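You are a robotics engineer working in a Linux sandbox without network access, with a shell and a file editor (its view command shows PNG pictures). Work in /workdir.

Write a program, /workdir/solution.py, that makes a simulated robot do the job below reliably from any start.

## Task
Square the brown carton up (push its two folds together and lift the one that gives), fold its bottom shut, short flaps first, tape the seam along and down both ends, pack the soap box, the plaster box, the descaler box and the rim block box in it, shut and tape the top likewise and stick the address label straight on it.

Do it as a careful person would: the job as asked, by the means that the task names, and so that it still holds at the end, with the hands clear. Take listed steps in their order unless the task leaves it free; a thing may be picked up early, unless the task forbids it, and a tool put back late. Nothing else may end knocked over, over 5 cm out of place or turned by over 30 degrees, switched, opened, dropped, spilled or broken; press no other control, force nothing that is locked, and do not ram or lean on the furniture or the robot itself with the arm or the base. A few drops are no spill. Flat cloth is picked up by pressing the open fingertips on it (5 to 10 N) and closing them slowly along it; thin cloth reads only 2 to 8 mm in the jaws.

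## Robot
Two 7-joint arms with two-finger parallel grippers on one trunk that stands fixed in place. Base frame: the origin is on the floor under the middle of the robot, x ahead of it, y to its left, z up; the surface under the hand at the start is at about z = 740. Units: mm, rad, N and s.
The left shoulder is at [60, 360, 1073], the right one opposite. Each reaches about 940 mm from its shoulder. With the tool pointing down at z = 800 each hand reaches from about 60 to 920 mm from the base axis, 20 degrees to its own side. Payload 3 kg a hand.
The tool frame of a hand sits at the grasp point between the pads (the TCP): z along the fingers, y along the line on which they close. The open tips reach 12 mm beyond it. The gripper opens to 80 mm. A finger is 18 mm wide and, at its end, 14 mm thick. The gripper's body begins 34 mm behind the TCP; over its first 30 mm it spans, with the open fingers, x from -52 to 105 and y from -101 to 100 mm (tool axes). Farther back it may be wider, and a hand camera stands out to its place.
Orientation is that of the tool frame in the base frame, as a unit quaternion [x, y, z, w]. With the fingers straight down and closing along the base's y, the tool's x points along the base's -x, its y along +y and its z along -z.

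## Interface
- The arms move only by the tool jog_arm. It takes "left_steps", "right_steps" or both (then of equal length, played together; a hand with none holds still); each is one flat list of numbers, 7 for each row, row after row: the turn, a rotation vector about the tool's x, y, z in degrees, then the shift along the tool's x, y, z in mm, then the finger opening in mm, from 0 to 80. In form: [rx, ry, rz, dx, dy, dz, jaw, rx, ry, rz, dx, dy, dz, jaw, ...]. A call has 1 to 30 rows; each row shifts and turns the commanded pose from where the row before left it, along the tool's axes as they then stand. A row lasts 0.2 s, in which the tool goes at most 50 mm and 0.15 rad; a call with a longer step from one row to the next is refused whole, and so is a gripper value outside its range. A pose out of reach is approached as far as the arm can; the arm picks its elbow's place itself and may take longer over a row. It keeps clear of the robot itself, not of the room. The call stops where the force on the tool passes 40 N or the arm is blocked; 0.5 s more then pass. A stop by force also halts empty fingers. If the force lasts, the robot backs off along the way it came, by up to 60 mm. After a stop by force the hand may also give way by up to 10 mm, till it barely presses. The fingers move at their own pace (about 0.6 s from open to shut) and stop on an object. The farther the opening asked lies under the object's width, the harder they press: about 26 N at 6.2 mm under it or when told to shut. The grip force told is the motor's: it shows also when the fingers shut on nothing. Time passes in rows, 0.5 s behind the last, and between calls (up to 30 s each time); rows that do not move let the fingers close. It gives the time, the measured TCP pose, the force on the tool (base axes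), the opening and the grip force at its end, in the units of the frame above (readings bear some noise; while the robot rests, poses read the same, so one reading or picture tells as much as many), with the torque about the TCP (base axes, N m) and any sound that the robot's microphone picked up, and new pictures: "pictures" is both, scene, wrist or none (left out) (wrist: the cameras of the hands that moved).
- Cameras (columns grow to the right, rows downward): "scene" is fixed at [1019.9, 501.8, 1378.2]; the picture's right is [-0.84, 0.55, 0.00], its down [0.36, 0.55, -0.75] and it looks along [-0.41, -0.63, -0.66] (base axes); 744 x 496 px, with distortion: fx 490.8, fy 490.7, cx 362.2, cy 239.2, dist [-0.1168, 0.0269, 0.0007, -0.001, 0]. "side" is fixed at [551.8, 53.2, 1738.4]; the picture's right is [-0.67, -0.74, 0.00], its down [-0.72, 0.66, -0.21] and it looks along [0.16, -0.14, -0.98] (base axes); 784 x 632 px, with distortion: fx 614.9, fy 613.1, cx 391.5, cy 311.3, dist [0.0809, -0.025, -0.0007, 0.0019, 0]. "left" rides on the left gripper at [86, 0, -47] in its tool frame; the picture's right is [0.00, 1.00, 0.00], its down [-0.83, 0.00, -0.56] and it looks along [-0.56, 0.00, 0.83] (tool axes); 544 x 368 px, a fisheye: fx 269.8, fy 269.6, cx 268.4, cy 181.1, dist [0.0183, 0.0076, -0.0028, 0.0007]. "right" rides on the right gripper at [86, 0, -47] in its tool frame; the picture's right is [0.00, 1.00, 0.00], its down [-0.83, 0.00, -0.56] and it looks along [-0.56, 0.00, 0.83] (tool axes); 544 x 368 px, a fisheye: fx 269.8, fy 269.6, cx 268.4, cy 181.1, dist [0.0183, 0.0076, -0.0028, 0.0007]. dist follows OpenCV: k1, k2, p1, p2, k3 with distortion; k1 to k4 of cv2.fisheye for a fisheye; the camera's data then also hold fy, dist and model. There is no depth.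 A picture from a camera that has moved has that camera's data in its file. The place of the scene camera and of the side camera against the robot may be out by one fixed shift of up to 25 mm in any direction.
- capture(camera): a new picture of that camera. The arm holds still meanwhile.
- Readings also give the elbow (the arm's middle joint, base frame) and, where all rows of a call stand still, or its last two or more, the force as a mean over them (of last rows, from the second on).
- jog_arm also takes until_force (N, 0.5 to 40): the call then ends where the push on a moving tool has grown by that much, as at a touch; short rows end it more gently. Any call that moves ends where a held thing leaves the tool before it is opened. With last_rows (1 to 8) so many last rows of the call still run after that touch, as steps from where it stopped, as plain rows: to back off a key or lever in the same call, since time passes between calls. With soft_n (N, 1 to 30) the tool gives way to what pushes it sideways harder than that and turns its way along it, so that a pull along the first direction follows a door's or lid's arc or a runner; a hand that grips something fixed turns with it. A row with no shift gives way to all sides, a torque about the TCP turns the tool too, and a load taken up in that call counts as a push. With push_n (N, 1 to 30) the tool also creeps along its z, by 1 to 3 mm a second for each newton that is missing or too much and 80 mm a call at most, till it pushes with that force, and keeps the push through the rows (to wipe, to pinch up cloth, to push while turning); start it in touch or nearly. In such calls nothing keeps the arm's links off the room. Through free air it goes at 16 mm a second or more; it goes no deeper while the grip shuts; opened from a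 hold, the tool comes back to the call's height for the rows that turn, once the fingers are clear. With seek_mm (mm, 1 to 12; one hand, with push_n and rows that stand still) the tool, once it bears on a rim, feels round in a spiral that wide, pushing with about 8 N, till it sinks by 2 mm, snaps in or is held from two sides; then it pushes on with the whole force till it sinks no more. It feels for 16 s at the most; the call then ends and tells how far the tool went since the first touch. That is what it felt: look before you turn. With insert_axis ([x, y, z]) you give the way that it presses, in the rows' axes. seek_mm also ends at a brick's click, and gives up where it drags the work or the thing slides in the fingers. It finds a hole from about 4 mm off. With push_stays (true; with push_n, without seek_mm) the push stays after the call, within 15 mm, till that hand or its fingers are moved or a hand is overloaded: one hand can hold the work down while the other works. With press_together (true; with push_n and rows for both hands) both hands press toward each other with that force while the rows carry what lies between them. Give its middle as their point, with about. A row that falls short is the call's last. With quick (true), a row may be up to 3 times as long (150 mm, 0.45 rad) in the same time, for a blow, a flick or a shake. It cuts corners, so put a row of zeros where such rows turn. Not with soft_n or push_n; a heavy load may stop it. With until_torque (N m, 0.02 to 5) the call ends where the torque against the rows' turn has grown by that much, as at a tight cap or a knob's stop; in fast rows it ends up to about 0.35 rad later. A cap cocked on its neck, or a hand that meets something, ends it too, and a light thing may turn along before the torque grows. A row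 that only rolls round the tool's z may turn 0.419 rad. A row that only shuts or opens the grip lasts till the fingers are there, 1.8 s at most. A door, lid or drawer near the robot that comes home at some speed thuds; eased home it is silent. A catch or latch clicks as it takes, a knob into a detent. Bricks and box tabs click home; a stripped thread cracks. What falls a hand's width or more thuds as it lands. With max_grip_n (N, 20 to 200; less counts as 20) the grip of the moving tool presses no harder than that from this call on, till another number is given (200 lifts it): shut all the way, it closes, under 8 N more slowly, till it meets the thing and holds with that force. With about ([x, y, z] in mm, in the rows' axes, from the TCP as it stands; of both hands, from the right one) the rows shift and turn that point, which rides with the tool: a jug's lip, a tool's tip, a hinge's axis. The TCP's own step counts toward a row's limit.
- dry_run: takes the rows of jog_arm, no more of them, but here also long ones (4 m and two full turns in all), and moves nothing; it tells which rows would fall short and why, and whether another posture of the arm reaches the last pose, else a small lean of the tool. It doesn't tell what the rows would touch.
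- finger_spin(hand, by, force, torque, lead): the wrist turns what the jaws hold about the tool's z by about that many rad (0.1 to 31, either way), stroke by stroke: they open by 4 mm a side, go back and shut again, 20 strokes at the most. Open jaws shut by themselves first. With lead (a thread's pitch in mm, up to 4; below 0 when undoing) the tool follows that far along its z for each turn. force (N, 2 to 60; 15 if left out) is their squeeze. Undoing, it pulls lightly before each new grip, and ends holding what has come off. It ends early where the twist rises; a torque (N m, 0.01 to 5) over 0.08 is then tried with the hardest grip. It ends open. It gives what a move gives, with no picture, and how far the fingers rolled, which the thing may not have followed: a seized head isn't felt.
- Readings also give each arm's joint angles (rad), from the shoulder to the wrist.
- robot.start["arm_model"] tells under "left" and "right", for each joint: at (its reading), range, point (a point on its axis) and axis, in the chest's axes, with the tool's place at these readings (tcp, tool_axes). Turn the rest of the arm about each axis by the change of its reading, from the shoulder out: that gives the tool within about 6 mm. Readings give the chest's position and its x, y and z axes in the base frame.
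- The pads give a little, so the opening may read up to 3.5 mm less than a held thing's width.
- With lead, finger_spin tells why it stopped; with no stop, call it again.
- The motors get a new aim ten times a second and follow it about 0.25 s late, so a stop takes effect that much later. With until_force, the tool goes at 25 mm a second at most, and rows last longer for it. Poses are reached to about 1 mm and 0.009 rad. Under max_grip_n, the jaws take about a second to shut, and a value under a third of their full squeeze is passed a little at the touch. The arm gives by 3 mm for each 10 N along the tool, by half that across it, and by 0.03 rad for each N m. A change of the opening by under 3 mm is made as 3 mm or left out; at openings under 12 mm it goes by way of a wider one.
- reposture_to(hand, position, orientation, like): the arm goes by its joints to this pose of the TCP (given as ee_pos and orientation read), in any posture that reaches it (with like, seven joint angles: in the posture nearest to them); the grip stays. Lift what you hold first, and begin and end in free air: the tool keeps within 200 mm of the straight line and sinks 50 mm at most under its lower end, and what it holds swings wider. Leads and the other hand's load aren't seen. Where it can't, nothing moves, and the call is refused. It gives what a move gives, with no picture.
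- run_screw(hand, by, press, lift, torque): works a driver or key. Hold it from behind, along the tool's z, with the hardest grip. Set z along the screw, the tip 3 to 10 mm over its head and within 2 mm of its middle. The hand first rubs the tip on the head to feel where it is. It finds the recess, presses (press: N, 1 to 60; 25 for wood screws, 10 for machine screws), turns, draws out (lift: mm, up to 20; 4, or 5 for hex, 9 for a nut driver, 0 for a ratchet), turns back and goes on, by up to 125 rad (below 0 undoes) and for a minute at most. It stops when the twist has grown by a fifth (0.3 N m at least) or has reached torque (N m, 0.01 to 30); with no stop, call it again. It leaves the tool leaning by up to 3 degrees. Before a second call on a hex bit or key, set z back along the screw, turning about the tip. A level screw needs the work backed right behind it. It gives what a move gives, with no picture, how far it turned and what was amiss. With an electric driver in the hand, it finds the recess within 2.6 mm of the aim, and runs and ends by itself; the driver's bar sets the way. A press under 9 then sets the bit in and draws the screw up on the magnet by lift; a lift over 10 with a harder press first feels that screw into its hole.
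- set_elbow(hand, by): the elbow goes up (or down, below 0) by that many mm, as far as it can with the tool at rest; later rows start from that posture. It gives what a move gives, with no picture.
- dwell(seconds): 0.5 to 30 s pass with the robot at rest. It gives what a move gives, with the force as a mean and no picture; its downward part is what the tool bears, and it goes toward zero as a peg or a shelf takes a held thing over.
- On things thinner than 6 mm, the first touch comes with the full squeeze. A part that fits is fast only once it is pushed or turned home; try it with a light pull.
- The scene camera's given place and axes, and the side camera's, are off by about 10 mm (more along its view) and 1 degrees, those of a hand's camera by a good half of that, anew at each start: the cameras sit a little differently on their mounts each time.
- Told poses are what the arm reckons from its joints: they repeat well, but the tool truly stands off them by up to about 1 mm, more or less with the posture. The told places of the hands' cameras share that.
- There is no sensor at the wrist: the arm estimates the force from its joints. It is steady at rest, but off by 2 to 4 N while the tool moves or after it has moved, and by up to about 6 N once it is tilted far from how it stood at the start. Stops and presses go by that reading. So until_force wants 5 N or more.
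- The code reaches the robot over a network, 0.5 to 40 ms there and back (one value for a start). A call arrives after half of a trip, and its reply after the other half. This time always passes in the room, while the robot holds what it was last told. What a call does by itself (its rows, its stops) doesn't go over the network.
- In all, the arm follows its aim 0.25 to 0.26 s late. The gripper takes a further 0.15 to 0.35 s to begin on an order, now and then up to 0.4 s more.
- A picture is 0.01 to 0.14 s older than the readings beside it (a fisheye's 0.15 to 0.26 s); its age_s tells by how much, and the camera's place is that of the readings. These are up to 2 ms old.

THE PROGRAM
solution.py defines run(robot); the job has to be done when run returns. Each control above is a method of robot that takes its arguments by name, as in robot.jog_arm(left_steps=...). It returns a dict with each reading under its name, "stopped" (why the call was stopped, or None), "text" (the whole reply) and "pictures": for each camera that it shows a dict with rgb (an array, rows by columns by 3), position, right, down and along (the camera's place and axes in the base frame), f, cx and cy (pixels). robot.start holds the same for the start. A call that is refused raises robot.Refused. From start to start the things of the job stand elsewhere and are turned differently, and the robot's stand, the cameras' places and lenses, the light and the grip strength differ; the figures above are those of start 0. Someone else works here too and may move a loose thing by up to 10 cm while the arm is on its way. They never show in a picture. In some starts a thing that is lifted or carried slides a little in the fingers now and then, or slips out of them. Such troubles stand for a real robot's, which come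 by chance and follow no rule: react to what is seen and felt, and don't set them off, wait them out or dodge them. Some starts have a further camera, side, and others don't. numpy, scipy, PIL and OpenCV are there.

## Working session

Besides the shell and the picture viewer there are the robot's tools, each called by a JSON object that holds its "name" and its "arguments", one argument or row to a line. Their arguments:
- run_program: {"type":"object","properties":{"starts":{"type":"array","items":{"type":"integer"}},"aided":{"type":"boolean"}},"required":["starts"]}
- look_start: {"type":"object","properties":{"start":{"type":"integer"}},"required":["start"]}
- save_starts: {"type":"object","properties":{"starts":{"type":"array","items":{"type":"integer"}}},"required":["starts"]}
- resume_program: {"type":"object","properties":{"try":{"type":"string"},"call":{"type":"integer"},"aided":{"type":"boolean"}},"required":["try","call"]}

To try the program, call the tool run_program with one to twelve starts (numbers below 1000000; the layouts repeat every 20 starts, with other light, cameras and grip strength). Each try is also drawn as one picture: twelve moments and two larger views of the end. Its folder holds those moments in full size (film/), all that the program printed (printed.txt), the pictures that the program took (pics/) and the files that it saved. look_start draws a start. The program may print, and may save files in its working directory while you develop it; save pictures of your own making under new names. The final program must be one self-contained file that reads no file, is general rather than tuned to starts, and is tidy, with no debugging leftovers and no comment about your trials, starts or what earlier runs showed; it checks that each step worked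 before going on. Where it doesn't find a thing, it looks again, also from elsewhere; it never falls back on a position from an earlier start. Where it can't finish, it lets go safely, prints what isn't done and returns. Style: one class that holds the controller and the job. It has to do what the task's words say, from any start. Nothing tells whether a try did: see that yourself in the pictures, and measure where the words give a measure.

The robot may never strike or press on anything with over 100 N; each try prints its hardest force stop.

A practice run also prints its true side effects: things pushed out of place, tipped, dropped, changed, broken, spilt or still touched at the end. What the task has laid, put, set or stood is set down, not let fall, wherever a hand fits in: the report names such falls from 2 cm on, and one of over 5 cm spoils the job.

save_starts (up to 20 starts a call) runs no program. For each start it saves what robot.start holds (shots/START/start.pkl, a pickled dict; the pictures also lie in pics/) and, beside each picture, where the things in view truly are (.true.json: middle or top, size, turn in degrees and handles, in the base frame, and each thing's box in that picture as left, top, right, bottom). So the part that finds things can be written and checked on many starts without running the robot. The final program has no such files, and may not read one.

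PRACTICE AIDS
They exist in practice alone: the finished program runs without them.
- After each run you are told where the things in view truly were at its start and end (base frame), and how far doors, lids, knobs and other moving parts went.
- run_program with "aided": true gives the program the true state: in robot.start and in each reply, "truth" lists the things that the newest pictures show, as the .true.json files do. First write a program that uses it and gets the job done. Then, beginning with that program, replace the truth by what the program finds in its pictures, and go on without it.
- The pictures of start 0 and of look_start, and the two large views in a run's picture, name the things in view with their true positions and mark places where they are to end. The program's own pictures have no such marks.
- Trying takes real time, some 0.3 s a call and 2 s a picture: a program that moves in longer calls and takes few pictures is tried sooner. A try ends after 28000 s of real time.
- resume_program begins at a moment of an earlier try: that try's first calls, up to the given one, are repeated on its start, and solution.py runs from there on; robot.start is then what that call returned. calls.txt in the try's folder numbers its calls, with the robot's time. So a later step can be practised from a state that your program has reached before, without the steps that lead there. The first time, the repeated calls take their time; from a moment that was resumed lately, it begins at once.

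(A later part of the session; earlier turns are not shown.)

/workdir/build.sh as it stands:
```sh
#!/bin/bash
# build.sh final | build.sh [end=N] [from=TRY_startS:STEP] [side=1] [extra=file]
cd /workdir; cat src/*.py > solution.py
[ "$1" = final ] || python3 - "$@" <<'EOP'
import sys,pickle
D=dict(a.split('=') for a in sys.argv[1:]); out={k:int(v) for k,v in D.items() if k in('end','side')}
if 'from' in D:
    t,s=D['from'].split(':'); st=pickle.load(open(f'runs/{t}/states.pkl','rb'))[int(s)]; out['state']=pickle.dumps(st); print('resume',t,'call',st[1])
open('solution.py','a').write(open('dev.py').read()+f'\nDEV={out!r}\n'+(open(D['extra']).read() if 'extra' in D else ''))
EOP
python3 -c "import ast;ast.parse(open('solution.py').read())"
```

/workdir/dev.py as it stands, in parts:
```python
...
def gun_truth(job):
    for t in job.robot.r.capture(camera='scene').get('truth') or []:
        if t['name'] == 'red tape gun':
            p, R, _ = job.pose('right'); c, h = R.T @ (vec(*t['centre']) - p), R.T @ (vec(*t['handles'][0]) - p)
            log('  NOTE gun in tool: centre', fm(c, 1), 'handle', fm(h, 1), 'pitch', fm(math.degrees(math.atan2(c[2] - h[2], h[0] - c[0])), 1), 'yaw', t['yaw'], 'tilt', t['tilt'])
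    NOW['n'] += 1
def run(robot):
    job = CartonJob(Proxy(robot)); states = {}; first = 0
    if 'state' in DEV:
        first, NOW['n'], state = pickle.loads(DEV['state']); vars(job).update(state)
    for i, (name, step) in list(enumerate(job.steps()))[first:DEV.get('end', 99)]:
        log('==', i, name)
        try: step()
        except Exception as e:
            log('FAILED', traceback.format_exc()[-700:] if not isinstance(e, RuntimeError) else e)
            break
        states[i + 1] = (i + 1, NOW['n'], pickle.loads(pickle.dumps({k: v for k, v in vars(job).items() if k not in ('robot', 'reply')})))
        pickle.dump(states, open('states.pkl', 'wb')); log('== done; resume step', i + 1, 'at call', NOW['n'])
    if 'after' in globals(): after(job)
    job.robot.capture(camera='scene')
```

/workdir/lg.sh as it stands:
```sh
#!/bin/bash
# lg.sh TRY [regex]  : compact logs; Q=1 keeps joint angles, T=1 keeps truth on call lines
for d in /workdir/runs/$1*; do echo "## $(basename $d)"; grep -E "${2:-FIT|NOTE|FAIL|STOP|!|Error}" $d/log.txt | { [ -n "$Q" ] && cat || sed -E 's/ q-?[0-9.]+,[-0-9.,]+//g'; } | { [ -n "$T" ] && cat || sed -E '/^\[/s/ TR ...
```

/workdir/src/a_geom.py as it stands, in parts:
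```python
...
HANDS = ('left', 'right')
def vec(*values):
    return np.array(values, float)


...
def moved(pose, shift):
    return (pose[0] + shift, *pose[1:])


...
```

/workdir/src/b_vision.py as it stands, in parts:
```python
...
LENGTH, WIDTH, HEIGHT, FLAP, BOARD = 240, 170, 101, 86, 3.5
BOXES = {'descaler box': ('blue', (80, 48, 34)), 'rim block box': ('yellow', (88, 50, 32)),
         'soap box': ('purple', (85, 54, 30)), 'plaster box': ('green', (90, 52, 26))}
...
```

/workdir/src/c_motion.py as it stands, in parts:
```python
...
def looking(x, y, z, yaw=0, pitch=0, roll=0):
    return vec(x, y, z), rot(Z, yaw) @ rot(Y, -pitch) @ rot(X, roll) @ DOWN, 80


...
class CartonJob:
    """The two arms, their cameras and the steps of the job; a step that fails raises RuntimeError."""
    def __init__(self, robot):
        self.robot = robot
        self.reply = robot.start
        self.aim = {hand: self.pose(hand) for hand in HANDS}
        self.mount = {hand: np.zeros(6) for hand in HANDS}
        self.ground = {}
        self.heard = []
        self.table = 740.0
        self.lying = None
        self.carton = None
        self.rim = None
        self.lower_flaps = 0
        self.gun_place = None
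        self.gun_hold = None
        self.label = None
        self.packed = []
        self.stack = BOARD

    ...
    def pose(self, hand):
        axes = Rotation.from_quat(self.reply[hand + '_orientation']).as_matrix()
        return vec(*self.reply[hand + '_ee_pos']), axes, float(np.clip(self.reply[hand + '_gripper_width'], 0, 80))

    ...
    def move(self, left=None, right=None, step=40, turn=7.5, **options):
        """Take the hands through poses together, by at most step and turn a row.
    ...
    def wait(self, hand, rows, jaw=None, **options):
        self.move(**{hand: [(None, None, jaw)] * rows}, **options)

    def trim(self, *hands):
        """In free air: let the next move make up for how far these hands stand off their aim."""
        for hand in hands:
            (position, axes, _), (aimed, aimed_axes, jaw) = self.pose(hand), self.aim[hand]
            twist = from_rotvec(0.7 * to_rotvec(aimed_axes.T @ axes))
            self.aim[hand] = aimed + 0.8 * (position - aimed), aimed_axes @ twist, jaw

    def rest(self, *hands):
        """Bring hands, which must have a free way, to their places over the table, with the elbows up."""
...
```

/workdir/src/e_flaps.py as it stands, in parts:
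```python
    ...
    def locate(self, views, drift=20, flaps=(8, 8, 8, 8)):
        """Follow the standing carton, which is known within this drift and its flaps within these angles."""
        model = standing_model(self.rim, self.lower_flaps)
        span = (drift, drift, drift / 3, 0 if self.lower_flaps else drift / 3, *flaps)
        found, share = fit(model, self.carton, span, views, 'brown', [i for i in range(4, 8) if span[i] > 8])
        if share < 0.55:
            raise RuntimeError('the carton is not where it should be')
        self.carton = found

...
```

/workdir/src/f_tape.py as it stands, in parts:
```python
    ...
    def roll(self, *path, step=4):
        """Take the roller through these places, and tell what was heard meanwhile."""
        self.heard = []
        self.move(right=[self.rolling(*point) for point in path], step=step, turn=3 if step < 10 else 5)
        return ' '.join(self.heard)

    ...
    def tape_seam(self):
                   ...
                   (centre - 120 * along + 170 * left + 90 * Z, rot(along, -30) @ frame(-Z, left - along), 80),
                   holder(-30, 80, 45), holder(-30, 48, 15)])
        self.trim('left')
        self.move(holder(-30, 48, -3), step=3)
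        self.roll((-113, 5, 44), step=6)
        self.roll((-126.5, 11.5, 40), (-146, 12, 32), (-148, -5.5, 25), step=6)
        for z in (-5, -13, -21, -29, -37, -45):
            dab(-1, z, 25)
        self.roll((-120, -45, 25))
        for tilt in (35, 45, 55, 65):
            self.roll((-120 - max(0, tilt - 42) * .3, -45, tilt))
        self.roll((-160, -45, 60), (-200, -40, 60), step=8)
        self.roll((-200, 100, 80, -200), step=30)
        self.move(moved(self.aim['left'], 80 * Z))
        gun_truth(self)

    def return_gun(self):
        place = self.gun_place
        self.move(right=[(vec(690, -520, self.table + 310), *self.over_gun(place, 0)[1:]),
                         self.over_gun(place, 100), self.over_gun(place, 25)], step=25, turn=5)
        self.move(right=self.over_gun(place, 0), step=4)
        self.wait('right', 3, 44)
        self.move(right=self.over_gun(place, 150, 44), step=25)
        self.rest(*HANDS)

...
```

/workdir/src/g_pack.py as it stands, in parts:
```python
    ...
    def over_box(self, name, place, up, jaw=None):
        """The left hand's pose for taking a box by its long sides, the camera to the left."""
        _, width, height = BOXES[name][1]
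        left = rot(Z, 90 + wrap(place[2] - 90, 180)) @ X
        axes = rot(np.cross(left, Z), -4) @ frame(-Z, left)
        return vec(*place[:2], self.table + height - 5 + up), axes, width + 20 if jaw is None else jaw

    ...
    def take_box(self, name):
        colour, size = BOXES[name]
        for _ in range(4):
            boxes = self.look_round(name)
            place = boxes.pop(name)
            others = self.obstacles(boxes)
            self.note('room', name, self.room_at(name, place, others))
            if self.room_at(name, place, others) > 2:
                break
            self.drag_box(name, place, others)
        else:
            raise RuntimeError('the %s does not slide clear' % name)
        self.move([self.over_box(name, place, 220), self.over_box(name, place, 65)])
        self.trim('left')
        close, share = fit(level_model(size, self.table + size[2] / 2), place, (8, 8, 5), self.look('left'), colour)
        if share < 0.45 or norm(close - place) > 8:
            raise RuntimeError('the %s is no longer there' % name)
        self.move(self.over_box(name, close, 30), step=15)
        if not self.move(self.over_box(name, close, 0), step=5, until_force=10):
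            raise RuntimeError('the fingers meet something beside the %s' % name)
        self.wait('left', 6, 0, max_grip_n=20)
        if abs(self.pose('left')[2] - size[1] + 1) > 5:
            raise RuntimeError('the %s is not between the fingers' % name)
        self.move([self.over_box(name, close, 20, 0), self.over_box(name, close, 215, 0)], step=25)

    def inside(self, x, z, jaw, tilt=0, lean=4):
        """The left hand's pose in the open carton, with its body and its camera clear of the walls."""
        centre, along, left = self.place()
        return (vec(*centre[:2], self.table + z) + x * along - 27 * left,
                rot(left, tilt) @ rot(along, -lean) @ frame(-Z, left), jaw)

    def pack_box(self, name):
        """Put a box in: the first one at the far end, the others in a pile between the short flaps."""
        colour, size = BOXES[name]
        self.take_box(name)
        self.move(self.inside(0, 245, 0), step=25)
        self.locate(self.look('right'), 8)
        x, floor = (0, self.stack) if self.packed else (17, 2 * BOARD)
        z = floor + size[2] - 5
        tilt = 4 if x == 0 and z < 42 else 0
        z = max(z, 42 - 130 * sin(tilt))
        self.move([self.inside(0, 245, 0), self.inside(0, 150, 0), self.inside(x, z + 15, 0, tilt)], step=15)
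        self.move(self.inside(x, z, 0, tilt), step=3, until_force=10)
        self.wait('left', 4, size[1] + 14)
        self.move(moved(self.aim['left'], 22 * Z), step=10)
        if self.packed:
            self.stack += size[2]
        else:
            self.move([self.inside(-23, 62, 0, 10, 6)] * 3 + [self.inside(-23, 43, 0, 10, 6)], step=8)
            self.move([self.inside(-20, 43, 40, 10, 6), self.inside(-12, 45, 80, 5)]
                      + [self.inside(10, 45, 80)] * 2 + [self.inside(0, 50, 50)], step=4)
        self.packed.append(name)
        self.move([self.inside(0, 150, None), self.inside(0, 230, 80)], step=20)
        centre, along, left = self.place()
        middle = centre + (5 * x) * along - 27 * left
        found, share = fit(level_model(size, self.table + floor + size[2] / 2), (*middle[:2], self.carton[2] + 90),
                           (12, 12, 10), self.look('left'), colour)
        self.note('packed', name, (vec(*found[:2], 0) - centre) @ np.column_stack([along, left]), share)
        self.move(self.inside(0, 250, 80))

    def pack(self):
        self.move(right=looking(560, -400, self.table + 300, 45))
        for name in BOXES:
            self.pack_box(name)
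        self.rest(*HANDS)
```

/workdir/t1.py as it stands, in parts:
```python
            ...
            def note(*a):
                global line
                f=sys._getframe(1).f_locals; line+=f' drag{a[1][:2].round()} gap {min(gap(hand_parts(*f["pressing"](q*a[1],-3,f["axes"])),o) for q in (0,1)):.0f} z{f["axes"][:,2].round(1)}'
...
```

```bash
cd /workdir && python3 - <<'E'
def sub(p,a,b,n=1):
    s=open(p).read(); assert a in s,(p,a); open(p,'w').write(s.replace(a,b) if n==0 else s.replace(a,b,n))
sub('src/b_vision.py',"""{'descaler box': ('blue', (80, 48, 34)), 'rim block box': ('yellow', (88, 50, 32)),""","""{'rim block box': ('yellow', (88, 50, 32)), 'descaler box': ('blue', (80, 48, 34)),""")
sub('src/e_flaps.py',"span = (drift, drift, drift / 3, 0 if self.lower_flaps else drift / 3, *flaps)","span = (drift, drift, drift / 3, 2 if self.lower_flaps else drift / 3, *flaps)")
sub('src/c_motion.py',"        self.label = None\n","        self.label = None\n        self.taken_from = None\n")
sub('src/g_pack.py',"""        if abs(self.pose('left')[2] - size[1] + 1) > 5:
            raise""","""        self.taken_from = self.over_box(name, close, 0)
        if abs(self.pose('left')[2] - size[1] + 1) > 5:
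            raise""")
sub('src/g_pack.py',"""        self.wait('left', 4, size[1] + 14)
""","""        self.wait('left', 4, size[1] + 14)
        self.taken_from = None
""")
sub('src/g_pack.py',"""    def pack(self):
        self.move(right=looking(560, -400, self.table + 300, 45))
        for name in BOXES:
            self.pack_box(name)
        self.rest(*HANDS)
""","")
sub('src/g_pack.py',"""        self.take_box(name)
        self.move(self.inside(0, 245, 0), step=25)
""","""        self.move(right=looking(560, -400, self.table + 300, 45))
        self.take_box(name)
        self.move(self.inside(0, 245, 0), step=25)
""")
sub('src/g_pack.py',"""        self.move(self.inside(0, 250, 80))
""","""        self.move(self.inside(0, 250, 80))
        if len(self.packed) == len(BOXES):
            self.rest(*HANDS)
""")
sub('src/f_tape.py',"""        self.roll((-120, -45, 25))
        for tilt in (35, 45, 55, 65):
            self.roll((-120 - max(0, tilt - 42) * .3, -45, tilt))
        self.roll((-160, -45, 60), (-200, -40, 60), step=8)
""","""        self.roll((-124, -38, 25))
        for tilt in (35, 45, 55, 65, 75):
            if 'snap' in self.roll((-124 - max(0, tilt - 48) * .35, -38, tilt)):
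                break
        self.roll((-160, -45, 60), (-200, -40, 60), step=8)
""")
sub('src/f_tape.py',"""        self.wait('right', 3, 44)
""","""        self.wait('right', 3, 44)
        self.gun_place = None
""")
E
cat > src/z_run.py <<'E'

    # ------------------------------------------------------------ the job

    def withdraw(self):
        """Back both hands off what they touch, put back what they hold, and bring them to rest."""
        for hand in HANDS:
            position, axes, _ = self.pose(hand)
            back = position - 20 * axes[:, 2]
            self.aim[hand] = position, axes, self.aim[hand][2]
            self.move(**{hand: [(back,), (vec(*back[:2], max(back[2], self.table + 290)),)]}, step=15, until_force=35)
        if self.taken_from and self.pose('left')[2] > 10:
            self.move([moved(self.taken_from[:2], height * Z) for height in (220, 20)], step=25)
            self.move(self.taken_from[:2], step=4, until_force=10)
            self.wait('left', 4, self.taken_from[2])
            self.move(moved(self.taken_from, 220 * Z))
        self.taken_from = None
        if self.gun_place is not None and self.pose('right')[2] > 10:
            self.return_gun()
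        self.gun_place = None
        self.rest(*HANDS)

    def attempt(self, step, tries=3):
        for left in range(tries - 1, -1, -1):
            try:
                return step()
            except RuntimeError as trouble:
                print(trouble)
                self.note('TROUBLE', str(trouble))
                self.withdraw()
                if not left:
                    raise

    def steps(self):
        closing = [('short', self.fold_short_flaps), ('long', self.fold_long_flaps), ('gun', self.take_gun),
                   ('tape', self.tape_seam), ('return', self.return_gun), ('check', self.check_tape)]
        return ([('survey', self.survey), ('bring', self.bring_flat), ('square', self.square_up)] + closing
                + [('turn', self.turn_over)]
                + [(name, lambda name=name: self.attempt(lambda: self.pack_box(name))) for name in BOXES] + closing
                + [('peel', self.peel_label), ('lay', self.lay_label)])
E
python3 - <<'E'
s=open('/workdir/dev.py').read()
s=s.replace("vars(job).update(state)","vars(job).update(state); job.reply = robot.start")
open('/workdir/dev.py','w').write(s)
E
./build.sh from=069_start7:10
```

```text
resume 069_start7 call 173
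```

{"name": "resume_program", "arguments": {
  "try": "069_start7",
  "call": 173,
  "aided": true
}}

```text
start 7: the program ran to its end; ended at 429 s after 37 calls; force stops 2, the hardest at 45 N; side effects: supplies gun is still touched; supplies descaler is still touched; picture: runs/071_start7/film.png
truly, at the start (base frame, mm): brown carton middle [737.0, -208.0, 742.0], turned -106.0 degrees; soap box middle [791.0, 51.0, 755.0], turned -98.0 degrees; brown carton inside top [694.0, -196.0, 828.0], turned -106.0 degrees; plaster box middle [790.0, 188.0, 753.0], turned -75.0 degrees; descaler box middle [669.0, 31.0, 757.0], turned -85.0 degrees; rim block box middle [675.0, 164.0, 756.0], turned -102.0 degrees; address label middle [912.0, 109.0, 815.0], turned -54.0 degrees; brown carton back bottom flap middle [599.0, -345.0, 752.0], turned to 0.0 degrees (shut 90.0, open 0.0); brown carton right bottom flap middle [593.0, -380.0, 745.0], turned to -0.0 degrees (shut 90.0, open 0.0); brown carton back wall middle [690.0, -372.0, 752.0], turned to 178.0 degrees (shut 90.0, open 0.0); brown carton right wall middle [680.0, -405.0, 745.0], turned to 2.0 degrees (shut 90.0, open 0.0); brown carton front bottom flap middle [647.0, -182.0, 742.0], turned to 0.0 degrees (shut 90.0, open 0.0); brown carton left bottom flap middle [661.0, -150.0, 749.0], turned to 0.0 degrees (shut 90.0, open 0.0); brown carton back top flap middle [780.0, -398.0, 752.0], turned to 0.0 degrees (shut 90.0, open 0.0); brown carton right top flap middle [766.0, -430.0, 745.0], turned to -0.0 degrees (shut 90.0, open 0.0); brown carton left wall middle [747.0, -175.0, 749.0], turned to 2.0 degrees (shut 90.0, open 0.0)
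truly, at the end (base frame, mm): brown carton middle [662.0, -57.0, 792.0], turned -18.0 degrees; soap box middle [791.0, 51.0, 755.0], turned -98.0 degrees; brown carton inside top [635.0, -139.0, 748.0], turned -18.0 degrees; plaster box middle [790.0, 188.0, 753.0], turned -75.0 degrees; descaler box middle [667.0, 34.0, 1017.0], turned -86.0 degrees; rim block box middle [713.0, -195.0, 763.0], turned -109.0 degrees; address label middle [912.0, 109.0, 815.0], turned -54.0 degrees; red tape gun middle [796.0, -586.0, 769.0], turned 10.0 degrees; brown carton front top flap middle [663.0, -56.0, 886.0], turned to -1.1 degrees (shut 90.0, open 0.0); brown carton left top flap middle [522.0, -102.0, 882.0], turned to 0.0 degrees (shut 90.0, open 0.0); brown carton right top flap middle [753.0, -178.0, 882.0], turned to 1.2 degrees (shut 90.0, open 0.0); brown carton back top flap middle [614.0, -223.0, 886.0], turned to 0.8 degrees (shut 90.0, open 0.0); brown carton left wall middle [522.0, -102.0, 792.0], turned to 87.8 degrees (shut 90.0, open 0.0); brown carton front bottom flap middle [649.0, -98.0, 742.0], turned to 90.2 degrees (shut 90.0, open 0.0); brown carton right wall middle [754.0, -179.0, 792.0], turned to 87.8 degrees (shut 90.0, open 0.0); brown carton left bottom flap middle [564.0, -114.0, 746.0], turned to 89.9 degrees (shut 90.0, open 0.0)
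truly, parts that move: brown carton back bottom flap turns from 90 (shut) to 0 (open) degrees: 0 at the start, 0 to 90.2 on the way, 90.1 at the end; brown carton right bottom flap turns from 90 (shut) to 0 (open) degrees: -0 at the start, -0 to 90 on the way, 89.9 at the end; brown carton back wall turns from 90 (shut) to 0 (open) degrees: 178 at the start, 92.2 to 178 on the way, 92.2 at the end; brown carton right wall turns from 90 (shut) to 0 (open) degrees: 2 at the start, 2 to 87.8 on the way, 87.8 at the end; brown carton front bottom flap turns from 90 (shut) to 0 (open) degrees: 0 at the start, 0 to 90.2 on the way, 90.2 at the end; brown carton left bottom flap turns from 90 (shut) to 0 (open) degrees: 0 at the start, 0 to 90 on the way, 89.9 at the end; brown carton back top flap turns from 90 (shut) to 0 (open) degrees: 0 at the start, 0 to 0.8 on the way, 0.8 at the end; brown carton right top flap turns from 90 (shut) to 0 (open) degrees: -0 at the start, -0 to 1.2 on the way, 1.2 at the end
stopped in row 1 (left hand): the force on the tool passed its limit at 45 N (the readings are from after the stop); the commanded pose is now the measured one
```

```bash
cd /workdir && ./lg.sh 071 "FIT.*(take_box|pack_box|locate|label)|NOTE|FAIL|STOP|!|Error|^== [0-9]" | sed -E 's/ [fklr]B(89|9[01])//g' | cut -c1-150
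```

```text
## 071_start7
== 10 rim block box
  FIT5 find_level:1069 white 911.6,108.7,35.7 q0.93 address label=912,109,815/-54 
  NOTE room rim block box 29.1
  FIT6 take_box:1153 yellow 674.6,164.2,77.7 q0.93 rim block box=675,164,756/-102 
  FIT7 locate:783 637,-143.6,-18.9,91.6,-1.3,1.5,-0.5,-1.3 q0.81 TR fT1 kT1 rT1 fw=660,-62,792/-19/90 c=634.5,-145
  FIT8 pack_box:1197 yellow 712.1,-196.6,71.6 q0.92 rim block box=713,-195,763/-109 
  NOTE packed rim block box 88.2,-25.9 0.9
== 11 descaler box
  FIT12 find_level:1069 white 911.8,108.7,36.1 q0.93 address label=912,109,815/-54 
  NOTE room descaler box 17.6
  FIT13 take_box:1153 blue 668.2,30.3,94.4 q0.93 descaler box=669,31,757/-85 
[205] 410s take_box:1159 STOP:stopped in row 1 (left hand): the force on the tool passed its limit at 45 N (the readings are from after the  |l 668,30
  NOTE TROUBLE stopped in row 1 (left hand): the force on the tool passed its limit at 45 N (the readings are from after the stop); the commanded pose
[209] 429s return_gun:1001 STOP:stopped in row 6 (right hand): the force on the tool passed its limit at 40 N (the readings are from after the |r 745,
FAILED stopped in row 6 (right hand): the force on the tool passed its limit at 40 N (the readings are from after the stop); the commanded pose is now
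```

```bash
cd /workdir && Q=1 W=330 ./lg.sh 071 "^\[(18[0-3]|20[2-7])\]"; grep -n "" runs/071_start7/calls.txt | sed -n 203,207p | cut -c1-300
```

```text
## 071_start7
[180] 364s take_box:1153 |l 676,164,832 F0,-1,2 w69 q-0.1,0.7,0.4,1.8,-0.3,0.7,-1.3
[181] 366s take_box:1156 |l 674,164,796 F-1,0,2 w69 q-0.1,0.7,0.4,1.8,-0.3,0.6,-1.3
[182] 368s take_box:1157 |l 674,164,766 F-0,0,2 w69 q-0.1,0.8,0.4,1.8,-0.4,0.6,-1.3
[183] 370s take_box:1159 |l 674,164,767 F-0,-0,2 w49 q-0.1,0.8,0.4,1.8,-0.4,0.6,-1.3
[202] 406s take_box:1153 |l 668,29,834 F-2,1,2 w68 q0.1,0.8,0.4,1.6,-0.3,0.8,-0.8
[203] 408s take_box:1156 |l 668,30,799 F-0,1,2 w68 q0.2,0.8,0.4,1.6,-0.3,0.7,-0.8
[204] 409s take_box:1157 |l 668,30,769 F-0,1,2 w68 q0.2,0.9,0.3,1.6,-0.3,0.7,-0.8
[205] 410s take_box:1159 STOP:stopped in row 1 (left hand): the force on the tool passed its limit at 45 N (the readings are from after the  |l 668,30,769 F-1,0,0 w47 q0.2,0.9,0.3,1.6,-0.3,0.7,-0.8
[206] 421s withdraw:1264 |l 667,33,1031 F-1,-1,-1 w47 q0.1,0.5,0.5,1.6,-0.2,1.1,-0.9
[207] 423s withdraw:1264 |r 560,-400,1060 F-0,0,-0 w80 q-0.3,-0.1,0.2,2.2,0,1,-0.9
203:203 407.6 s jog_arm
204:204 409.3 s jog_arm
205:205 410.3 s jog_arm
206:206 421.3 s jog_arm
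207:207 422.8 s jog_arm
```

```bash
cd /workdir && cat > ed.py <<'E'
def sub(p,a,b):
    p='/workdir/src/'+[f for f in __import__('os').listdir('/workdir/src') if f.startswith(p)][0] if len(p)==1 else p
    s=open(p).read(); assert s.count(a)==1,(p,s.count(a),a); open(p,'w').write(s.replace(a,b))
E
python3 - <<'E'
from ed import sub
sub('c',"""    def trim(self""","""    def shut(self, hand, width, newtons):
        \"\"\"Shut a hand gently on a thing of this width, and tell whether that is then between the fingers.\"\"\"
        self.wait(hand, 3, width + 5, max_grip_n=newtons)
        if not self.move(**{hand: [(None, None, 0)] * 5}, until_force=40):
            self.wait(hand, 5, 0)
        return abs(self.pose(hand)[2] - width + 1) < 5

    def holds(self, hand):
        return self.aim[hand][2] == 0 and self.pose(hand)[2] > 10

    def trim(self""")
sub('g',"""        self.wait('left', 6, 0, max_grip_n=20)
        self.taken_from = self.over_box(name, close, 0)
        if abs(self.pose('left')[2] - size[1] + 1) > 5:
""","""        self.taken_from = self.over_box(name, close, 0)
        if not self.shut('left', size[1], 20):
""")
sub('z',"if self.taken_from and self.pose('left')[2] > 10:","if self.taken_from and self.holds('left'):")
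sub('z',"if self.gun_place is not None and self.pose('right')[2] > 10:","if self.holds('right'):")
sub('z',"        self.gun_place = None\n","")
sub('f',"        self.gun_place = None\n","")
E
./build.sh from=071_start7:11
```

```text
resume 071_start7 call 195
```

{"name": "resume_program", "arguments": {
  "try": "071_start7",
  "call": 195,
  "aided": true
}}

```text
start 7: the program ran to its end; ended at 744 s after 170 calls; force stops 0; side effects: supplies gun is still touched; picture: runs/072_start7/film.png
truly, at the start (base frame, mm): brown carton middle [737.0, -208.0, 742.0], turned -106.0 degrees; soap box middle [791.0, 51.0, 755.0], turned -98.0 degrees; brown carton inside top [694.0, -196.0, 828.0], turned -106.0 degrees; plaster box middle [790.0, 188.0, 753.0], turned -75.0 degrees; descaler box middle [669.0, 31.0, 757.0], turned -85.0 degrees; rim block box middle [675.0, 164.0, 756.0], turned -102.0 degrees; address label middle [912.0, 109.0, 815.0], turned -54.0 degrees; brown carton back bottom flap middle [599.0, -345.0, 752.0], turned to 0.0 degrees (shut 90.0, open 0.0); brown carton right bottom flap middle [593.0, -380.0, 745.0], turned to -0.0 degrees (shut 90.0, open 0.0); brown carton back wall middle [690.0, -372.0, 752.0], turned to 178.0 degrees (shut 90.0, open 0.0); brown carton right wall middle [680.0, -405.0, 745.0], turned to 2.0 degrees (shut 90.0, open 0.0); brown carton front bottom flap middle [647.0, -182.0, 742.0], turned to 0.0 degrees (shut 90.0, open 0.0); brown carton left bottom flap middle [661.0, -150.0, 749.0], turned to 0.0 degrees (shut 90.0, open 0.0); brown carton back top flap middle [780.0, -398.0, 752.0], turned to 0.0 degrees (shut 90.0, open 0.0); brown carton right top flap middle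 [766.0, -430.0, 745.0], turned to -0.0 degrees (shut 90.0, open 0.0); brown carton left wall middle [747.0, -175.0, 749.0], turned to 2.0 degrees (shut 90.0, open 0.0)
truly, at the end (base frame, mm): brown carton middle [664.0, -50.0, 792.0], turned -19.0 degrees; soap box middle [629.0, -159.0, 792.0], turned -109.0 degrees; plaster box middle [629.0, -158.0, 820.0], turned -110.0 degrees; rim block box middle [711.0, -189.0, 763.0], turned -110.0 degrees; address label middle [912.0, 109.0, 815.0], turned -54.0 degrees; red tape gun middle [426.0, -282.0, 1067.0], turned -36.0 degrees; brown carton front top flap middle [650.0, -91.0, 843.0], turned to 90.3 degrees (shut 90.0, open 0.0); brown carton left top flap middle [564.0, -106.0, 839.0], turned to 90.0 degrees (shut 90.0, open 0.0); brown carton back top flap middle [625.0, -175.0, 843.0], turned to 90.3 degrees (shut 90.0, open 0.0); brown carton right top flap middle [711.0, -160.0, 839.0], turned to 90.0 degrees (shut 90.0, open 0.0); brown carton left wall middle [523.0, -93.0, 792.0], turned to 88.4 degrees (shut 90.0, open 0.0); brown carton front bottom flap middle [650.0, -91.0, 742.0], turned to 90.0 degrees (shut 90.0, open 0.0); brown carton back wall middle [611.0, -216.0, 792.0], turned to 91.6 degrees (shut 90.0, open 0.0); brown carton left bottom flap middle [564.0, -106.0, 745.0], turned to 89.7 degrees (shut 90.0, open 0.0); brown carton right wall middle [752.0, -174.0, 792.0], turned to 88.4 degrees (shut 90.0, open 0.0); brown carton back bottom flap middle [625.0, -175.0, 742.0], turned to 90.0 degrees (shut 90.0, open 0.0)
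truly, parts that move: brown carton back bottom flap turns from 90 (shut) to 0 (open) degrees: 0 at the start, 0 to 90.2 on the way, 90 at the end; brown carton right bottom flap turns from 90 (shut) to 0 (open) degrees: -0 at the start, -0 to 90 on the way, 89.7 at the end; brown carton back wall turns from 90 (shut) to 0 (open) degrees: 178 at the start, 91.6 to 178 on the way, 91.6 at the end; brown carton right wall turns from 90 (shut) to 0 (open) degrees: 2 at the start, 2 to 88.4 on the way, 88.4 at the end; brown carton front bottom flap turns from 90 (shut) to 0 (open) degrees: 0 at the start, 0 to 90.2 on the way, 90 at the end; brown carton left bottom flap turns from 90 (shut) to 0 (open) degrees: 0 at the start, 0 to 90 on the way, 89.7 at the end; brown carton back top flap turns from 90 (shut) to 0 (open) degrees: 0 at the start, -2.3 to 90.3 on the way, 90.3 at the end; brown carton right top flap turns from 90 (shut) to 0 (open) degrees: -0 at the start, -0 to 130.6 on the way, 90 at the end
the plaster box is no longer there
```

```bash
cd /workdir && ./lg.sh 072 "FIT.*(take_box|pack_box|locate|_label|gun)|NOTE|FAIL|STOP|!|Error|^== [0-9]" | sed -E 's/ [fklr]B(89|9[01])//g' | cut -c1-150
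```

```text
## 072_start7
== 11 descaler box
  NOTE room descaler box 17.8
  FIT5 take_box:1162 blue 668.4,30,94.4 q0.93 descaler box=669,31,757/-85 
  FIT6 locate:793 639.6,-138.8,-18.3,92.2,-1.7,0.8,-2.5,-1 q0.80 TR fT-1 kT1 rT1 fw=662,-57,792/-18/90 c=638,-140
  FIT7 pack_box:1205 blue 629.4,-163.6,71.3 q0.74 descaler box=630,-163,761/-108 
  NOTE packed descaler box -1.9,-26.7 0.7
== 12 soap box
  NOTE room soap box -19.2
  NOTE drag -50,0,0 -3.9,0.7,9.1
  NOTE room soap box 14.2
  FIT14 take_box:1162 purple 741.2,51.3,81.6 q0.93 soap box=742,52,755/-98 
  FIT15 locate:793 640,-135.5,-18.9,92.3,-1.7,0.7,-2.6,-0.9 q0.82 TR fT-2 kT1 rT1 fw=664,-54,792/-19/90 c=639,-137
  FIT16 pack_box:1205 purple 630.2,-161.5,71.8 q0.66 soap box=631,-161,793/-109 
  NOTE packed soap box -0.9,-27.8 0.7
== 13 plaster box
  NOTE room plaster box 12.4
  FIT19 take_box:1162 green 779.7,182.5,106.5 q0.00 plaster box=715,166,753/-76 
  NOTE TROUBLE the plaster box is no longer there
  NOTE room plaster box 30.7
  FIT22 take_box:1162 green 714.6,165.6,104 q0.93 plaster box=715,166,753/-76 
  FIT23 locate:793 640.4,-133.5,-19,92.3,-1.6,0.8,-2.8,-0.9 q0.78 TR fT-2 kT1 rT1 fw=664,-52,792/-19/90 c=639,-135
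  FIT24 pack_box:1205 green 630.4,-158.9,71.2 q0.68 plaster box=631,-159,821/-109 
  NOTE packed plaster box -1.2,-27.3 0.7
== 14 short
  FIT25 locate:793 638.3,-134,-18.6,91.6,-1,-1,-2.6,0.5 q0.84 TR fT-2 kT1 rT1 fw=665,-50,792/-19/90 c=639.5,-133.5
  FIT26 locate:793 639.2,-133.5,-18.1,91.8,-2.3,1.8,-4.1,1.1 q0.86 TR fT-2 kT1 rT1 fw=665,-50,792/-19/90 c=639.5,-133.5
  FIT27 locate:793 639.5,-133.2,-18.7,92.2,-1,63.2,-3.7,69.2 q0.89 TR fT-2 lT70 rT67 fw=665,-50,792/-19/90 c=639.5,-133
== 15 long
  FIT28 locate:793 638.6,-132.3,-19.2,92.2,-0.8,65.1,-1.9,72 q0.81 TR fT-2 lT70 rT67 fw=665,-50,792/-19/90 c=639.5,-133
  FIT29 locate:793 639,-131,-19.9,92.9,0.6,91,-1.4,91 q0.84 TR fT-2 kT-2 lT92 rT92 fw=665,-50,792/-19/90 c=639.5,-133
  FIT30 locate:793 636.9,-134.4,-19.7,91,-0.9,85.4,41.3,84.6 q0.89 TR fT43 kT1 lT89 rT87 fw=666,-51,792/-21/90 c=638.5,-133
== 16 gun
  FIT31 find_gun:890 red or orange 710.5,-615.5,10.4 q0.78 red tape gun=792,-584,769/10 
  FIT32 find_gun:890 red or orange 710,-615.5,-169.2 q0.30 red tape gun=792,-584,769/10 
  FIT33 take_gun:910 red or orange 715.1,-615.1,10.2 q0.71 red tape gun=792,-584,769/10 
  NOTE gun in tool: centre -43.4,16.9,9.6 handle 46.4,-0.8,-16.8 pitch 16.4 yaw 10 tilt 1
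== 17 tape
  FIT34 measure_gun:943 red or orange -3.2,0,-1,-0.6,1.4,0.1 q0.74 red tape gun=793,-191,1087/-11 
  NOTE gun in tool: centre -43,18.1,8.8 handle 46.7,0.9,-17.3 pitch 16.2 yaw -11 tilt 92
  FIT35 locate:793 638.4,-132.7,-19.5,91.8,42.5,88,41.9,88 q0.83 TR fT43 kT43 lT88 rT88 fw=665,-51,792/-19/90 c=638,-133.5
  FIT36 locate:793 638.6,-132,-18.8,91.3,88.7,90,90.3,90 q0.63 TR fT90 kT90 lT90 rT90 fw=665,-50,792/-19/90 c=638,-133
[332] 669s roll:929 |r 836,-197,973 F0,-4,-1 w22 ! heard: rip, snap, rip
[333] 671s roll:929 |r 836,-196,982 F-0,-3,-3 w22 ! heard: snap, rip
[334] 673s roll:929 |r 836,-196,989 F1,-4,-3 w22 ! heard: rip
[339] 685s roll:929 |r 766,-173,1047 F5,-4,2 w23 ! heard: rip
[340] 688s roll:929 |r 751,-168,1036 F6,-4,-2 w24 ! heard: rip
[341] 692s roll:929 |r 640,-129,1040 F3,-4,8 w32 ! heard: rip, rip
[345] 707s roll:929 |r 471,-70,1008 F-0,-4,3 w27 ! heard: rip, rip, rip, rip, rip
[346] 709s roll:929 |r 432,-57,1001 F2,-4,2 w25 ! heard: rip, rip
[347] 713s roll:929 |r 357,-31,948 F2,-2,4 w24 ! heard: rip
[348] 715s roll:929 |r 358,-32,949 F2,-4,2 w24 ! heard: rip
[349] 717s roll:929 |r 357,-32,941 F1,-2,4 w25 ! heard: rip
[350] 718s roll:929 |r 356,-32,932 F1,-3,2 w26 ! heard: rip
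[351] 720s roll:929 |r 357,-33,924 F1,-3,4 w27 ! heard: rip
[352] 722s roll:929 |r 358,-32,917 F2,-2,4 w28 ! heard: rip
[353] 724s roll:929 |r 358,-33,909 F2,-4,4 w29 ! heard: rip
[355] 728s roll:929 |r 401,-46,941 F1,-2,5 w29 ! heard: rip, rip
[357] 732s roll:929 |r 450,-63,978 F-0,-2,8 w34 ! heard: rip
[361] 743s roll:929 |r 391,-255,1130 F2,-4,-3 w22 ! heard: snap
  NOTE gun in tool: centre -65.6,17.8,8.5 handle 25.2,0.6,-13 pitch 13.3 yaw -35 tilt 87
== 18 return
[364] 744s return_gun:1009 |r 400,-262,1127 F0,-2,-4 w22 ! right hand out of reach, approached as far as the arm can: row 1 (row 1: joint 5, 6 at its 
FAILED a pose was out of reach
```

```bash
cd /workdir && Q=1 ./lg.sh 072 "^\[(33[0-9]|3[456][0-9])\]" | cut -c1-120; ls runs/072_start7/film runs/072_start7/pics | tail -22 | tr '\n' ' '
```

```text
## 072_start7
[330] 666s roll:929 |r 851,-203,973 F2,-4,-1 w22 q-0.2,0.9,0.3,1.3,1.2,1,1.3
[331] 667s roll:929 |r 835,-197,974 F2,-3,-2 w22 q-0.2,0.8,0.4,1.4,1.3,1,1.2
[332] 669s roll:929 |r 836,-197,973 F0,-4,-1 w22 q-0.2,0.9,0.4,1.4,1.3,1,1.2 ! heard: rip, snap, rip
[333] 671s roll:929 |r 836,-196,982 F-0,-3,-3 w22 q-0.2,0.8,0.4,1.4,1.3,1,1.2 ! heard: snap, rip
[334] 673s roll:929 |r 836,-196,989 F1,-4,-3 w22 q-0.2,0.8,0.4,1.4,1.3,1,1.2 ! heard: rip
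[335] 675s roll:929 |r 837,-197,999 F-0,-3,-2 w22 q-0.2,0.8,0.4,1.4,1.3,1,1.2
[336] 677s roll:929 |r 836,-196,1006 F1,-3,-2 w22 q-0.2,0.8,0.4,1.4,1.3,1,1.3
[337] 679s roll:929 |r 836,-197,1014 F1,-3,-4 w22 q-0.2,0.8,0.4,1.4,1.2,1,1.3
[338] 681s roll:929 |r 816,-192,1018 F4,-4,-2 w23 q-0.3,0.7,0.4,1.5,1.3,1,1.2
[339] 685s roll:929 |r 766,-173,1047 F5,-4,2 w23 q-0.3,0.5,0.4,1.7,1.4,0.9,0.9 ! heard: rip
[340] 688s roll:929 |r 751,-168,1036 F6,-4,-2 w24 q-0.3,0.5,0.5,1.8,1.5,0.9,0.8 ! heard: rip
[341] 692s roll:929 |r 640,-129,1040 F3,-4,8 w32 q-0.3,0.2,0.5,2.2,1.8,0.9,0.6 ! heard: rip, rip
[342] 694s tape_seam:988 |l 573,-110,879 F-2,2,2 w28 q0.6,0.6,0.1,1.9,-1,0.3,1.2
[343] 698s tape_seam:989 |l 626,-74,872 F-1,2,1 w80 q-0.4,1.3,1.2,1.6,-0.5,0.7,-1.2
[344] 700s tape_seam:993 |l 626,-75,859 F-6,4,14 w80 q-0.4,1.4,1.2,1.6,-0.5,0.7,-1.2
[345] 707s roll:929 |r 471,-70,1008 F-0,-4,3 w27 q-0.2,-0.2,0.7,2.7,2.4,0.9,-0.2 ! heard: rip, rip, rip, rip, rip
[346] 709s roll:929 |r 432,-57,1001 F2,-4,2 w25 q-0.1,-0.3,0.7,2.8,2.5,1,-0.3 ! heard: rip, rip
[347] 713s roll:929 |r 357,-31,948 F2,-2,4 w24 q1.6,-0.1,-0.9,2.9,2.9,1.1,-1.2 ! heard: rip
[348] 715s roll:929 |r 358,-32,949 F2,-4,2 w24 q1.5,-0.2,-0.8,2.9,2.9,1.1,-1.2 ! heard: rip
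[349] 717s roll:929 |r 357,-32,941 F1,-2,4 w25 q1.7,-0.1,-1,2.9,2.9,1.1,-1.2 ! heard: rip
[350] 718s roll:929 |r 356,-32,932 F1,-3,2 w26 q1.9,-0.1,-1.2,2.9,2.9,1.2,-1.2 ! heard: rip
[351] 720s roll:929 |r 357,-33,924 F1,-3,4 w27 q2.3,-0.2,-1.6,2.9,2.8,1.2,-1.3 ! heard: rip
[352] 722s roll:929 |r 358,-32,917 F2,-2,4 w28 q2.3,-0.4,-1.8,2.9,2.8,1.2,-1.4 ! heard: rip
[353] 724s roll:929 |r 358,-33,909 F2,-4,4 w29 q2.4,-0.4,-1.8,2.9,2.7,1.1,-1.5 ! heard: rip
[354] 726s roll:929 |r 380,-40,915 F1,-3,-0 w29 q2.3,-0.4,-1.8,2.8,2.7,1.1,-1.4
[355] 728s roll:929 |r 401,-46,941 F1,-2,5 w29 q2.1,-0.4,-1.6,2.8,2.6,0.9,-1.2 ! heard: rip, rip
[356] 730s roll:929 |r 425,-54,962 F-0,-1,7 w31 q2,-0.5,-1.5,2.7,2.6,0.7,-1.1
[357] 732s roll:929 |r 450,-63,978 F-0,-2,8 w34 q1.9,-0.6,-1.5,2.6,2.5,0.5,-0.9 ! heard: rip
[358] 734s roll:929 |r 476,-71,990 F-2,-3,12 w37 q2,-0.8,-1.5,2.5,2.4,0.4,-0.7
[359] 736s roll:929 |r 503,-80,996 F-2,-2,17 w41 q2,-0.9,-1.5,2.4,2.2,0.2,-0.5
[360] 740s roll:929 |r 394,-44,981 F1,-4,4 w36 q1.9,-0.6,-1.4,2.7,2.6,0.5,-0.9
[361] 743s roll:929 |r 391,-255,1130 F2,-4,-3 w22 q1.4,-1.5,-1,2.6,2.6,-0.6,-0.7 ! heard: snap
[362] 744s tape_seam:1004 |l 626,-76,934 F1,1,0 w80 q-0.4,1.2,1.3,1.7,-0.5,0.8,-1.2
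[364] 744s return_gun:1009 |r 400,-262,1127 F0,-2,-4 w22 q1.4,-1.4,-1.1,2.5,2.9,-0.6,-1.1 ! right hand out of reach, app
354_right.json 354_right.png 364_right.json 364_right.png 366_right.json 366_right.png 368_right.json 368_right.png 374_scene.json 374_scene.png 378_left.json 378_left.png 379_scene.json 379_scene.png 381_left.json 381_left.png 383_left.json 383_left.png 420_scene.json 420_scene.png 422_scene.json 422_scene.png 
```

View /workdir/runs/072_start7/film.png

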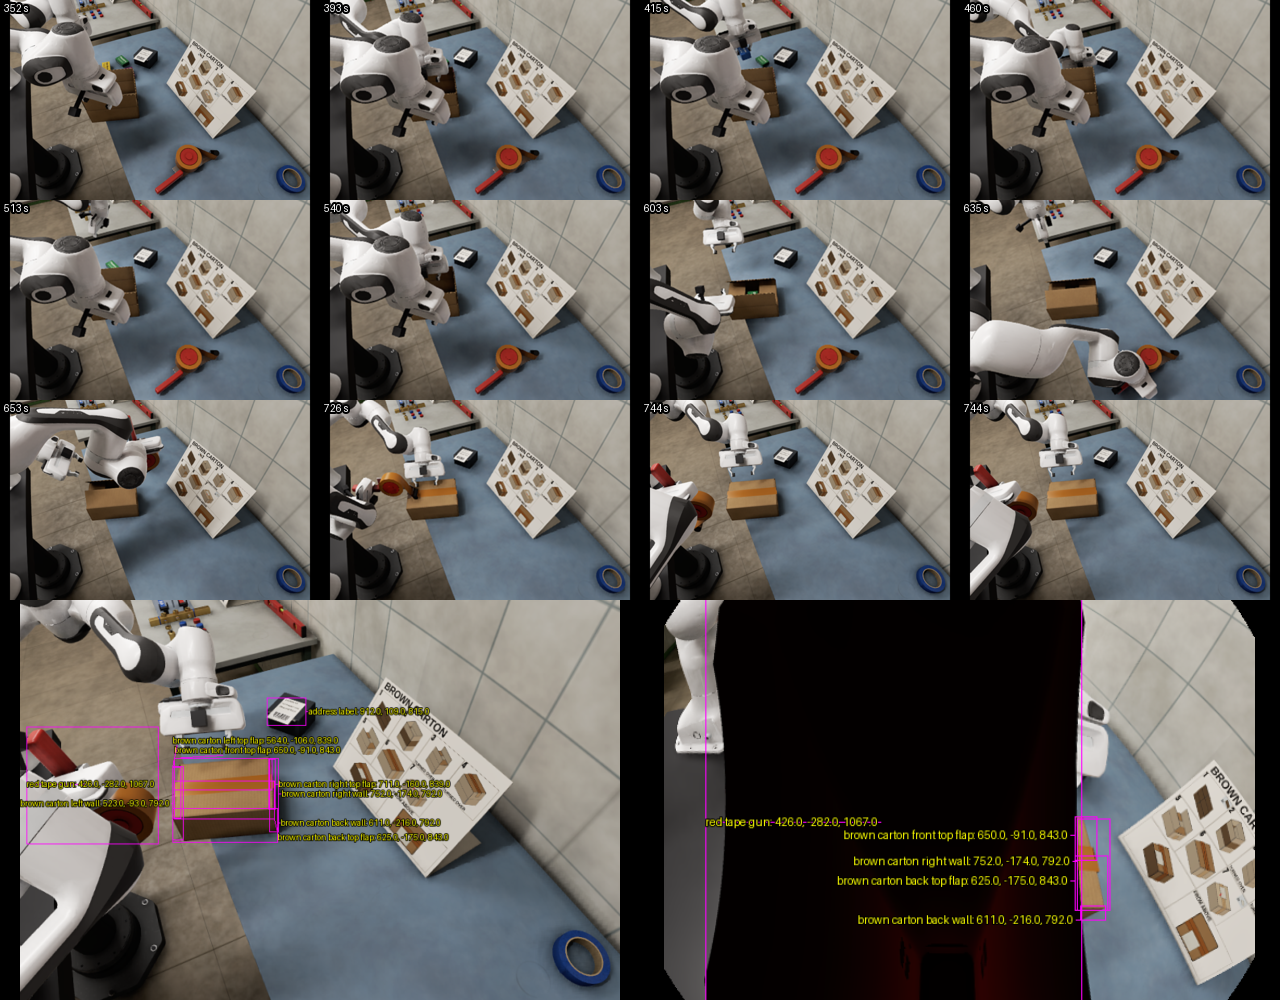

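```bash
cd /workdir
cat > x1.py <<'E'
_roll = CartonJob.roll
def roll(self, *a, **k):
    r = _roll(self, *a, **k); gun_truth(self)
    NOW['r'] = NOW.get('r', 0) + 1
    if NOW['r'] >= 12: raise RuntimeError('enough')
    return r
CartonJob.roll = roll
E
./build.sh from=072_start7:17 extra=x1.py
```

```text
resume 072_start7 call 319
```

{"name": "resume_program", "arguments": {
  "try": "072_start7",
  "call": 319,
  "aided": true
}}

```text
start 7: the program ran to its end; ended at 688 s after 34 calls; force stops 0; side effects: supplies back top is still touched; supplies front top is still touched; supplies gun is still touched; picture: runs/073_start7/film.png
truly, at the start (base frame, mm): brown carton middle [737.0, -208.0, 742.0], turned -106.0 degrees; soap box middle [791.0, 51.0, 755.0], turned -98.0 degrees; brown carton inside top [694.0, -196.0, 828.0], turned -106.0 degrees; plaster box middle [790.0, 188.0, 753.0], turned -75.0 degrees; descaler box middle [669.0, 31.0, 757.0], turned -85.0 degrees; rim block box middle [675.0, 164.0, 756.0], turned -102.0 degrees; address label middle [912.0, 109.0, 815.0], turned -54.0 degrees; brown carton back bottom flap middle [599.0, -345.0, 752.0], turned to 0.0 degrees (shut 90.0, open 0.0); brown carton right bottom flap middle [593.0, -380.0, 745.0], turned to -0.0 degrees (shut 90.0, open 0.0); brown carton back wall middle [690.0, -372.0, 752.0], turned to 178.0 degrees (shut 90.0, open 0.0); brown carton right wall middle [680.0, -405.0, 745.0], turned to 2.0 degrees (shut 90.0, open 0.0); brown carton front bottom flap middle [647.0, -182.0, 742.0], turned to 0.0 degrees (shut 90.0, open 0.0); brown carton left bottom flap middle [661.0, -150.0, 749.0], turned to 0.0 degrees (shut 90.0, open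 0.0); brown carton back top flap middle [780.0, -398.0, 752.0], turned to 0.0 degrees (shut 90.0, open 0.0); brown carton right top flap middle [766.0, -430.0, 745.0], turned to -0.0 degrees (shut 90.0, open 0.0); brown carton left wall middle [747.0, -175.0, 749.0], turned to 2.0 degrees (shut 90.0, open 0.0)
truly, at the end (base frame, mm): brown carton middle [664.0, -51.0, 792.0], turned -19.0 degrees; soap box middle [629.0, -160.0, 792.0], turned -109.0 degrees; plaster box middle [628.0, -158.0, 820.0], turned -109.0 degrees; descaler box middle [628.0, -159.0, 760.0], turned -109.0 degrees; address label middle [912.0, 109.0, 815.0], turned -54.0 degrees; brown carton left top flap middle [564.0, -106.0, 839.0], turned to 90.0 degrees (shut 90.0, open 0.0); brown carton front top flap middle [650.0, -92.0, 843.0], turned to 90.3 degrees (shut 90.0, open 0.0); red tape gun middle [775.0, -187.0, 995.0], turned -20.0 degrees; brown carton back top flap middle [625.0, -175.0, 843.0], turned to 90.3 degrees (shut 90.0, open 0.0); brown carton left wall middle [523.0, -93.0, 792.0], turned to 88.3 degrees (shut 90.0, open 0.0); brown carton left bottom flap middle [564.0, -106.0, 745.0], turned to 89.7 degrees (shut 90.0, open 0.0); brown carton back wall middle [611.0, -216.0, 792.0], turned to 91.7 degrees (shut 90.0, open 0.0); brown carton front bottom flap middle [650.0, -92.0, 742.0], turned to 90.0 degrees (shut 90.0, open 0.0); brown carton right top flap middle [711.0, -161.0, 839.0], turned to 90.0 degrees (shut 90.0, open 0.0); brown carton right bottom flap middle [711.0, -161.0, 745.0], turned to 89.7 degrees (shut 90.0, open 0.0); brown carton right wall middle [752.0, -174.0, 792.0], turned to 88.3 degrees (shut 90.0, open 0.0)
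truly, parts that move: brown carton back bottom flap turns from 90 (shut) to 0 (open) degrees: 0 at the start, 0 to 90.1 on the way, 90 at the end; brown carton right bottom flap turns from 90 (shut) to 0 (open) degrees: -0 at the start, -0 to 89.9 on the way, 89.7 at the end; brown carton back wall turns from 90 (shut) to 0 (open) degrees: 178 at the start, 91.7 to 178 on the way, 91.7 at the end; brown carton right wall turns from 90 (shut) to 0 (open) degrees: 2 at the start, 2 to 88.3 on the way, 88.3 at the end; brown carton front bottom flap turns from 90 (shut) to 0 (open) degrees: 0 at the start, 0 to 90.2 on the way, 90 at the end; brown carton left bottom flap turns from 90 (shut) to 0 (open) degrees: 0 at the start, 0 to 89.9 on the way, 89.7 at the end; brown carton back top flap turns from 90 (shut) to 0 (open) degrees: 0 at the start, -2.3 to 90.3 on the way, 90.3 at the end; brown carton right top flap turns from 90 (shut) to 0 (open) degrees: -0 at the start, -0 to 130.6 on the way, 90 at the end
```

```bash
cd /workdir && ./lg.sh 073 "NOTE|roll" | cut -c1-110
```

```text
## 073_start7
[320] 649s roll:929 |r 729,-234,1135 F1,-5,-2 w22
[321] 650s roll:929 |r 770,-180,1127 F2,-4,-2 w22
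  NOTE gun in tool: centre -43.8,17.7,8.8 handle 46,0.8,-17.4 pitch 16.3 yaw -11 tilt 91
  NOTE gun in tool: centre -43.4,17.9,8.6 handle 46.6,0.6,-16.9 pitch 15.8 yaw -12 tilt 91
[331] 666s roll:929 |r 851,-210,978 F1,-3,-3 w22
  NOTE gun in tool: centre -42.9,18.1,9 handle 46.6,0.8,-17.8 pitch 16.6 yaw 157 tilt 90
[333] 667s roll:929 |r 834,-202,979 F2,-4,-2 w22
  NOTE gun in tool: centre -43.6,18.3,8.8 handle 46.1,0.5,-17.5 pitch 16.3 yaw 161 tilt 90
[335] 669s roll:929 |r 834,-202,978 F1,-3,-1 w22 ! heard: rip
  NOTE gun in tool: centre -44.7,17.8,8.9 handle 45,0.5,-17.5 pitch 16.4 yaw 162 tilt 90
[337] 671s roll:929 |r 834,-202,986 F0,-2,-2 w22
  NOTE gun in tool: centre -46.5,17.9,9.1 handle 43.3,0.5,-16.9 pitch 16.2 yaw 163 tilt 90
[339] 673s roll:929 |r 834,-202,994 F1,-3,-2 w22 ! heard: rip
  NOTE gun in tool: centre -48.1,17.7,8.3 handle 42,0.7,-16.9 pitch 15.6 yaw 165 tilt 89
[341] 675s roll:929 |r 833,-202,1002 F2,-2,-2 w22
  NOTE gun in tool: centre -48.7,17.8,9.4 handle 40.9,0.8,-17.3 pitch 16.6 yaw 162 tilt 90
[343] 677s roll:929 |r 835,-203,1011 F1,-3,-3 w22
  NOTE gun in tool: centre -51.1,18.1,10 handle 38.3,0.5,-17.3 pitch 16.9 yaw 159 tilt 90
[345] 679s roll:929 |r 835,-203,1020 F1,-2,-3 w22 ! heard: rip
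  NOTE gun in tool: centre -52,17.4,10.4 handle 37.5,0.3,-16.9 pitch 17 yaw 158 tilt 90
[347] 681s roll:929 |r 814,-196,1024 F4,-4,-2 w23
  NOTE gun in tool: centre -51.2,20.5,10.6 handle 37.5,-1.2,-16.7 pitch 17.1 yaw 156 tilt 90
[349] 685s roll:929 |r 763,-177,1053 F5,-4,2 w23 ! heard: rip
  NOTE gun in tool: centre -52,19.3,10.2 handle 36.5,-1.1,-16.7 pitch 16.9 yaw -16 tilt 90
[351] 688s roll:929 |r 747,-172,1043 F6,-4,-0 w24
  NOTE gun in tool: centre -51.5,23,9.6 handle 36.1,-2.5,-16.5 pitch 16.6 yaw -20 tilt 89
```

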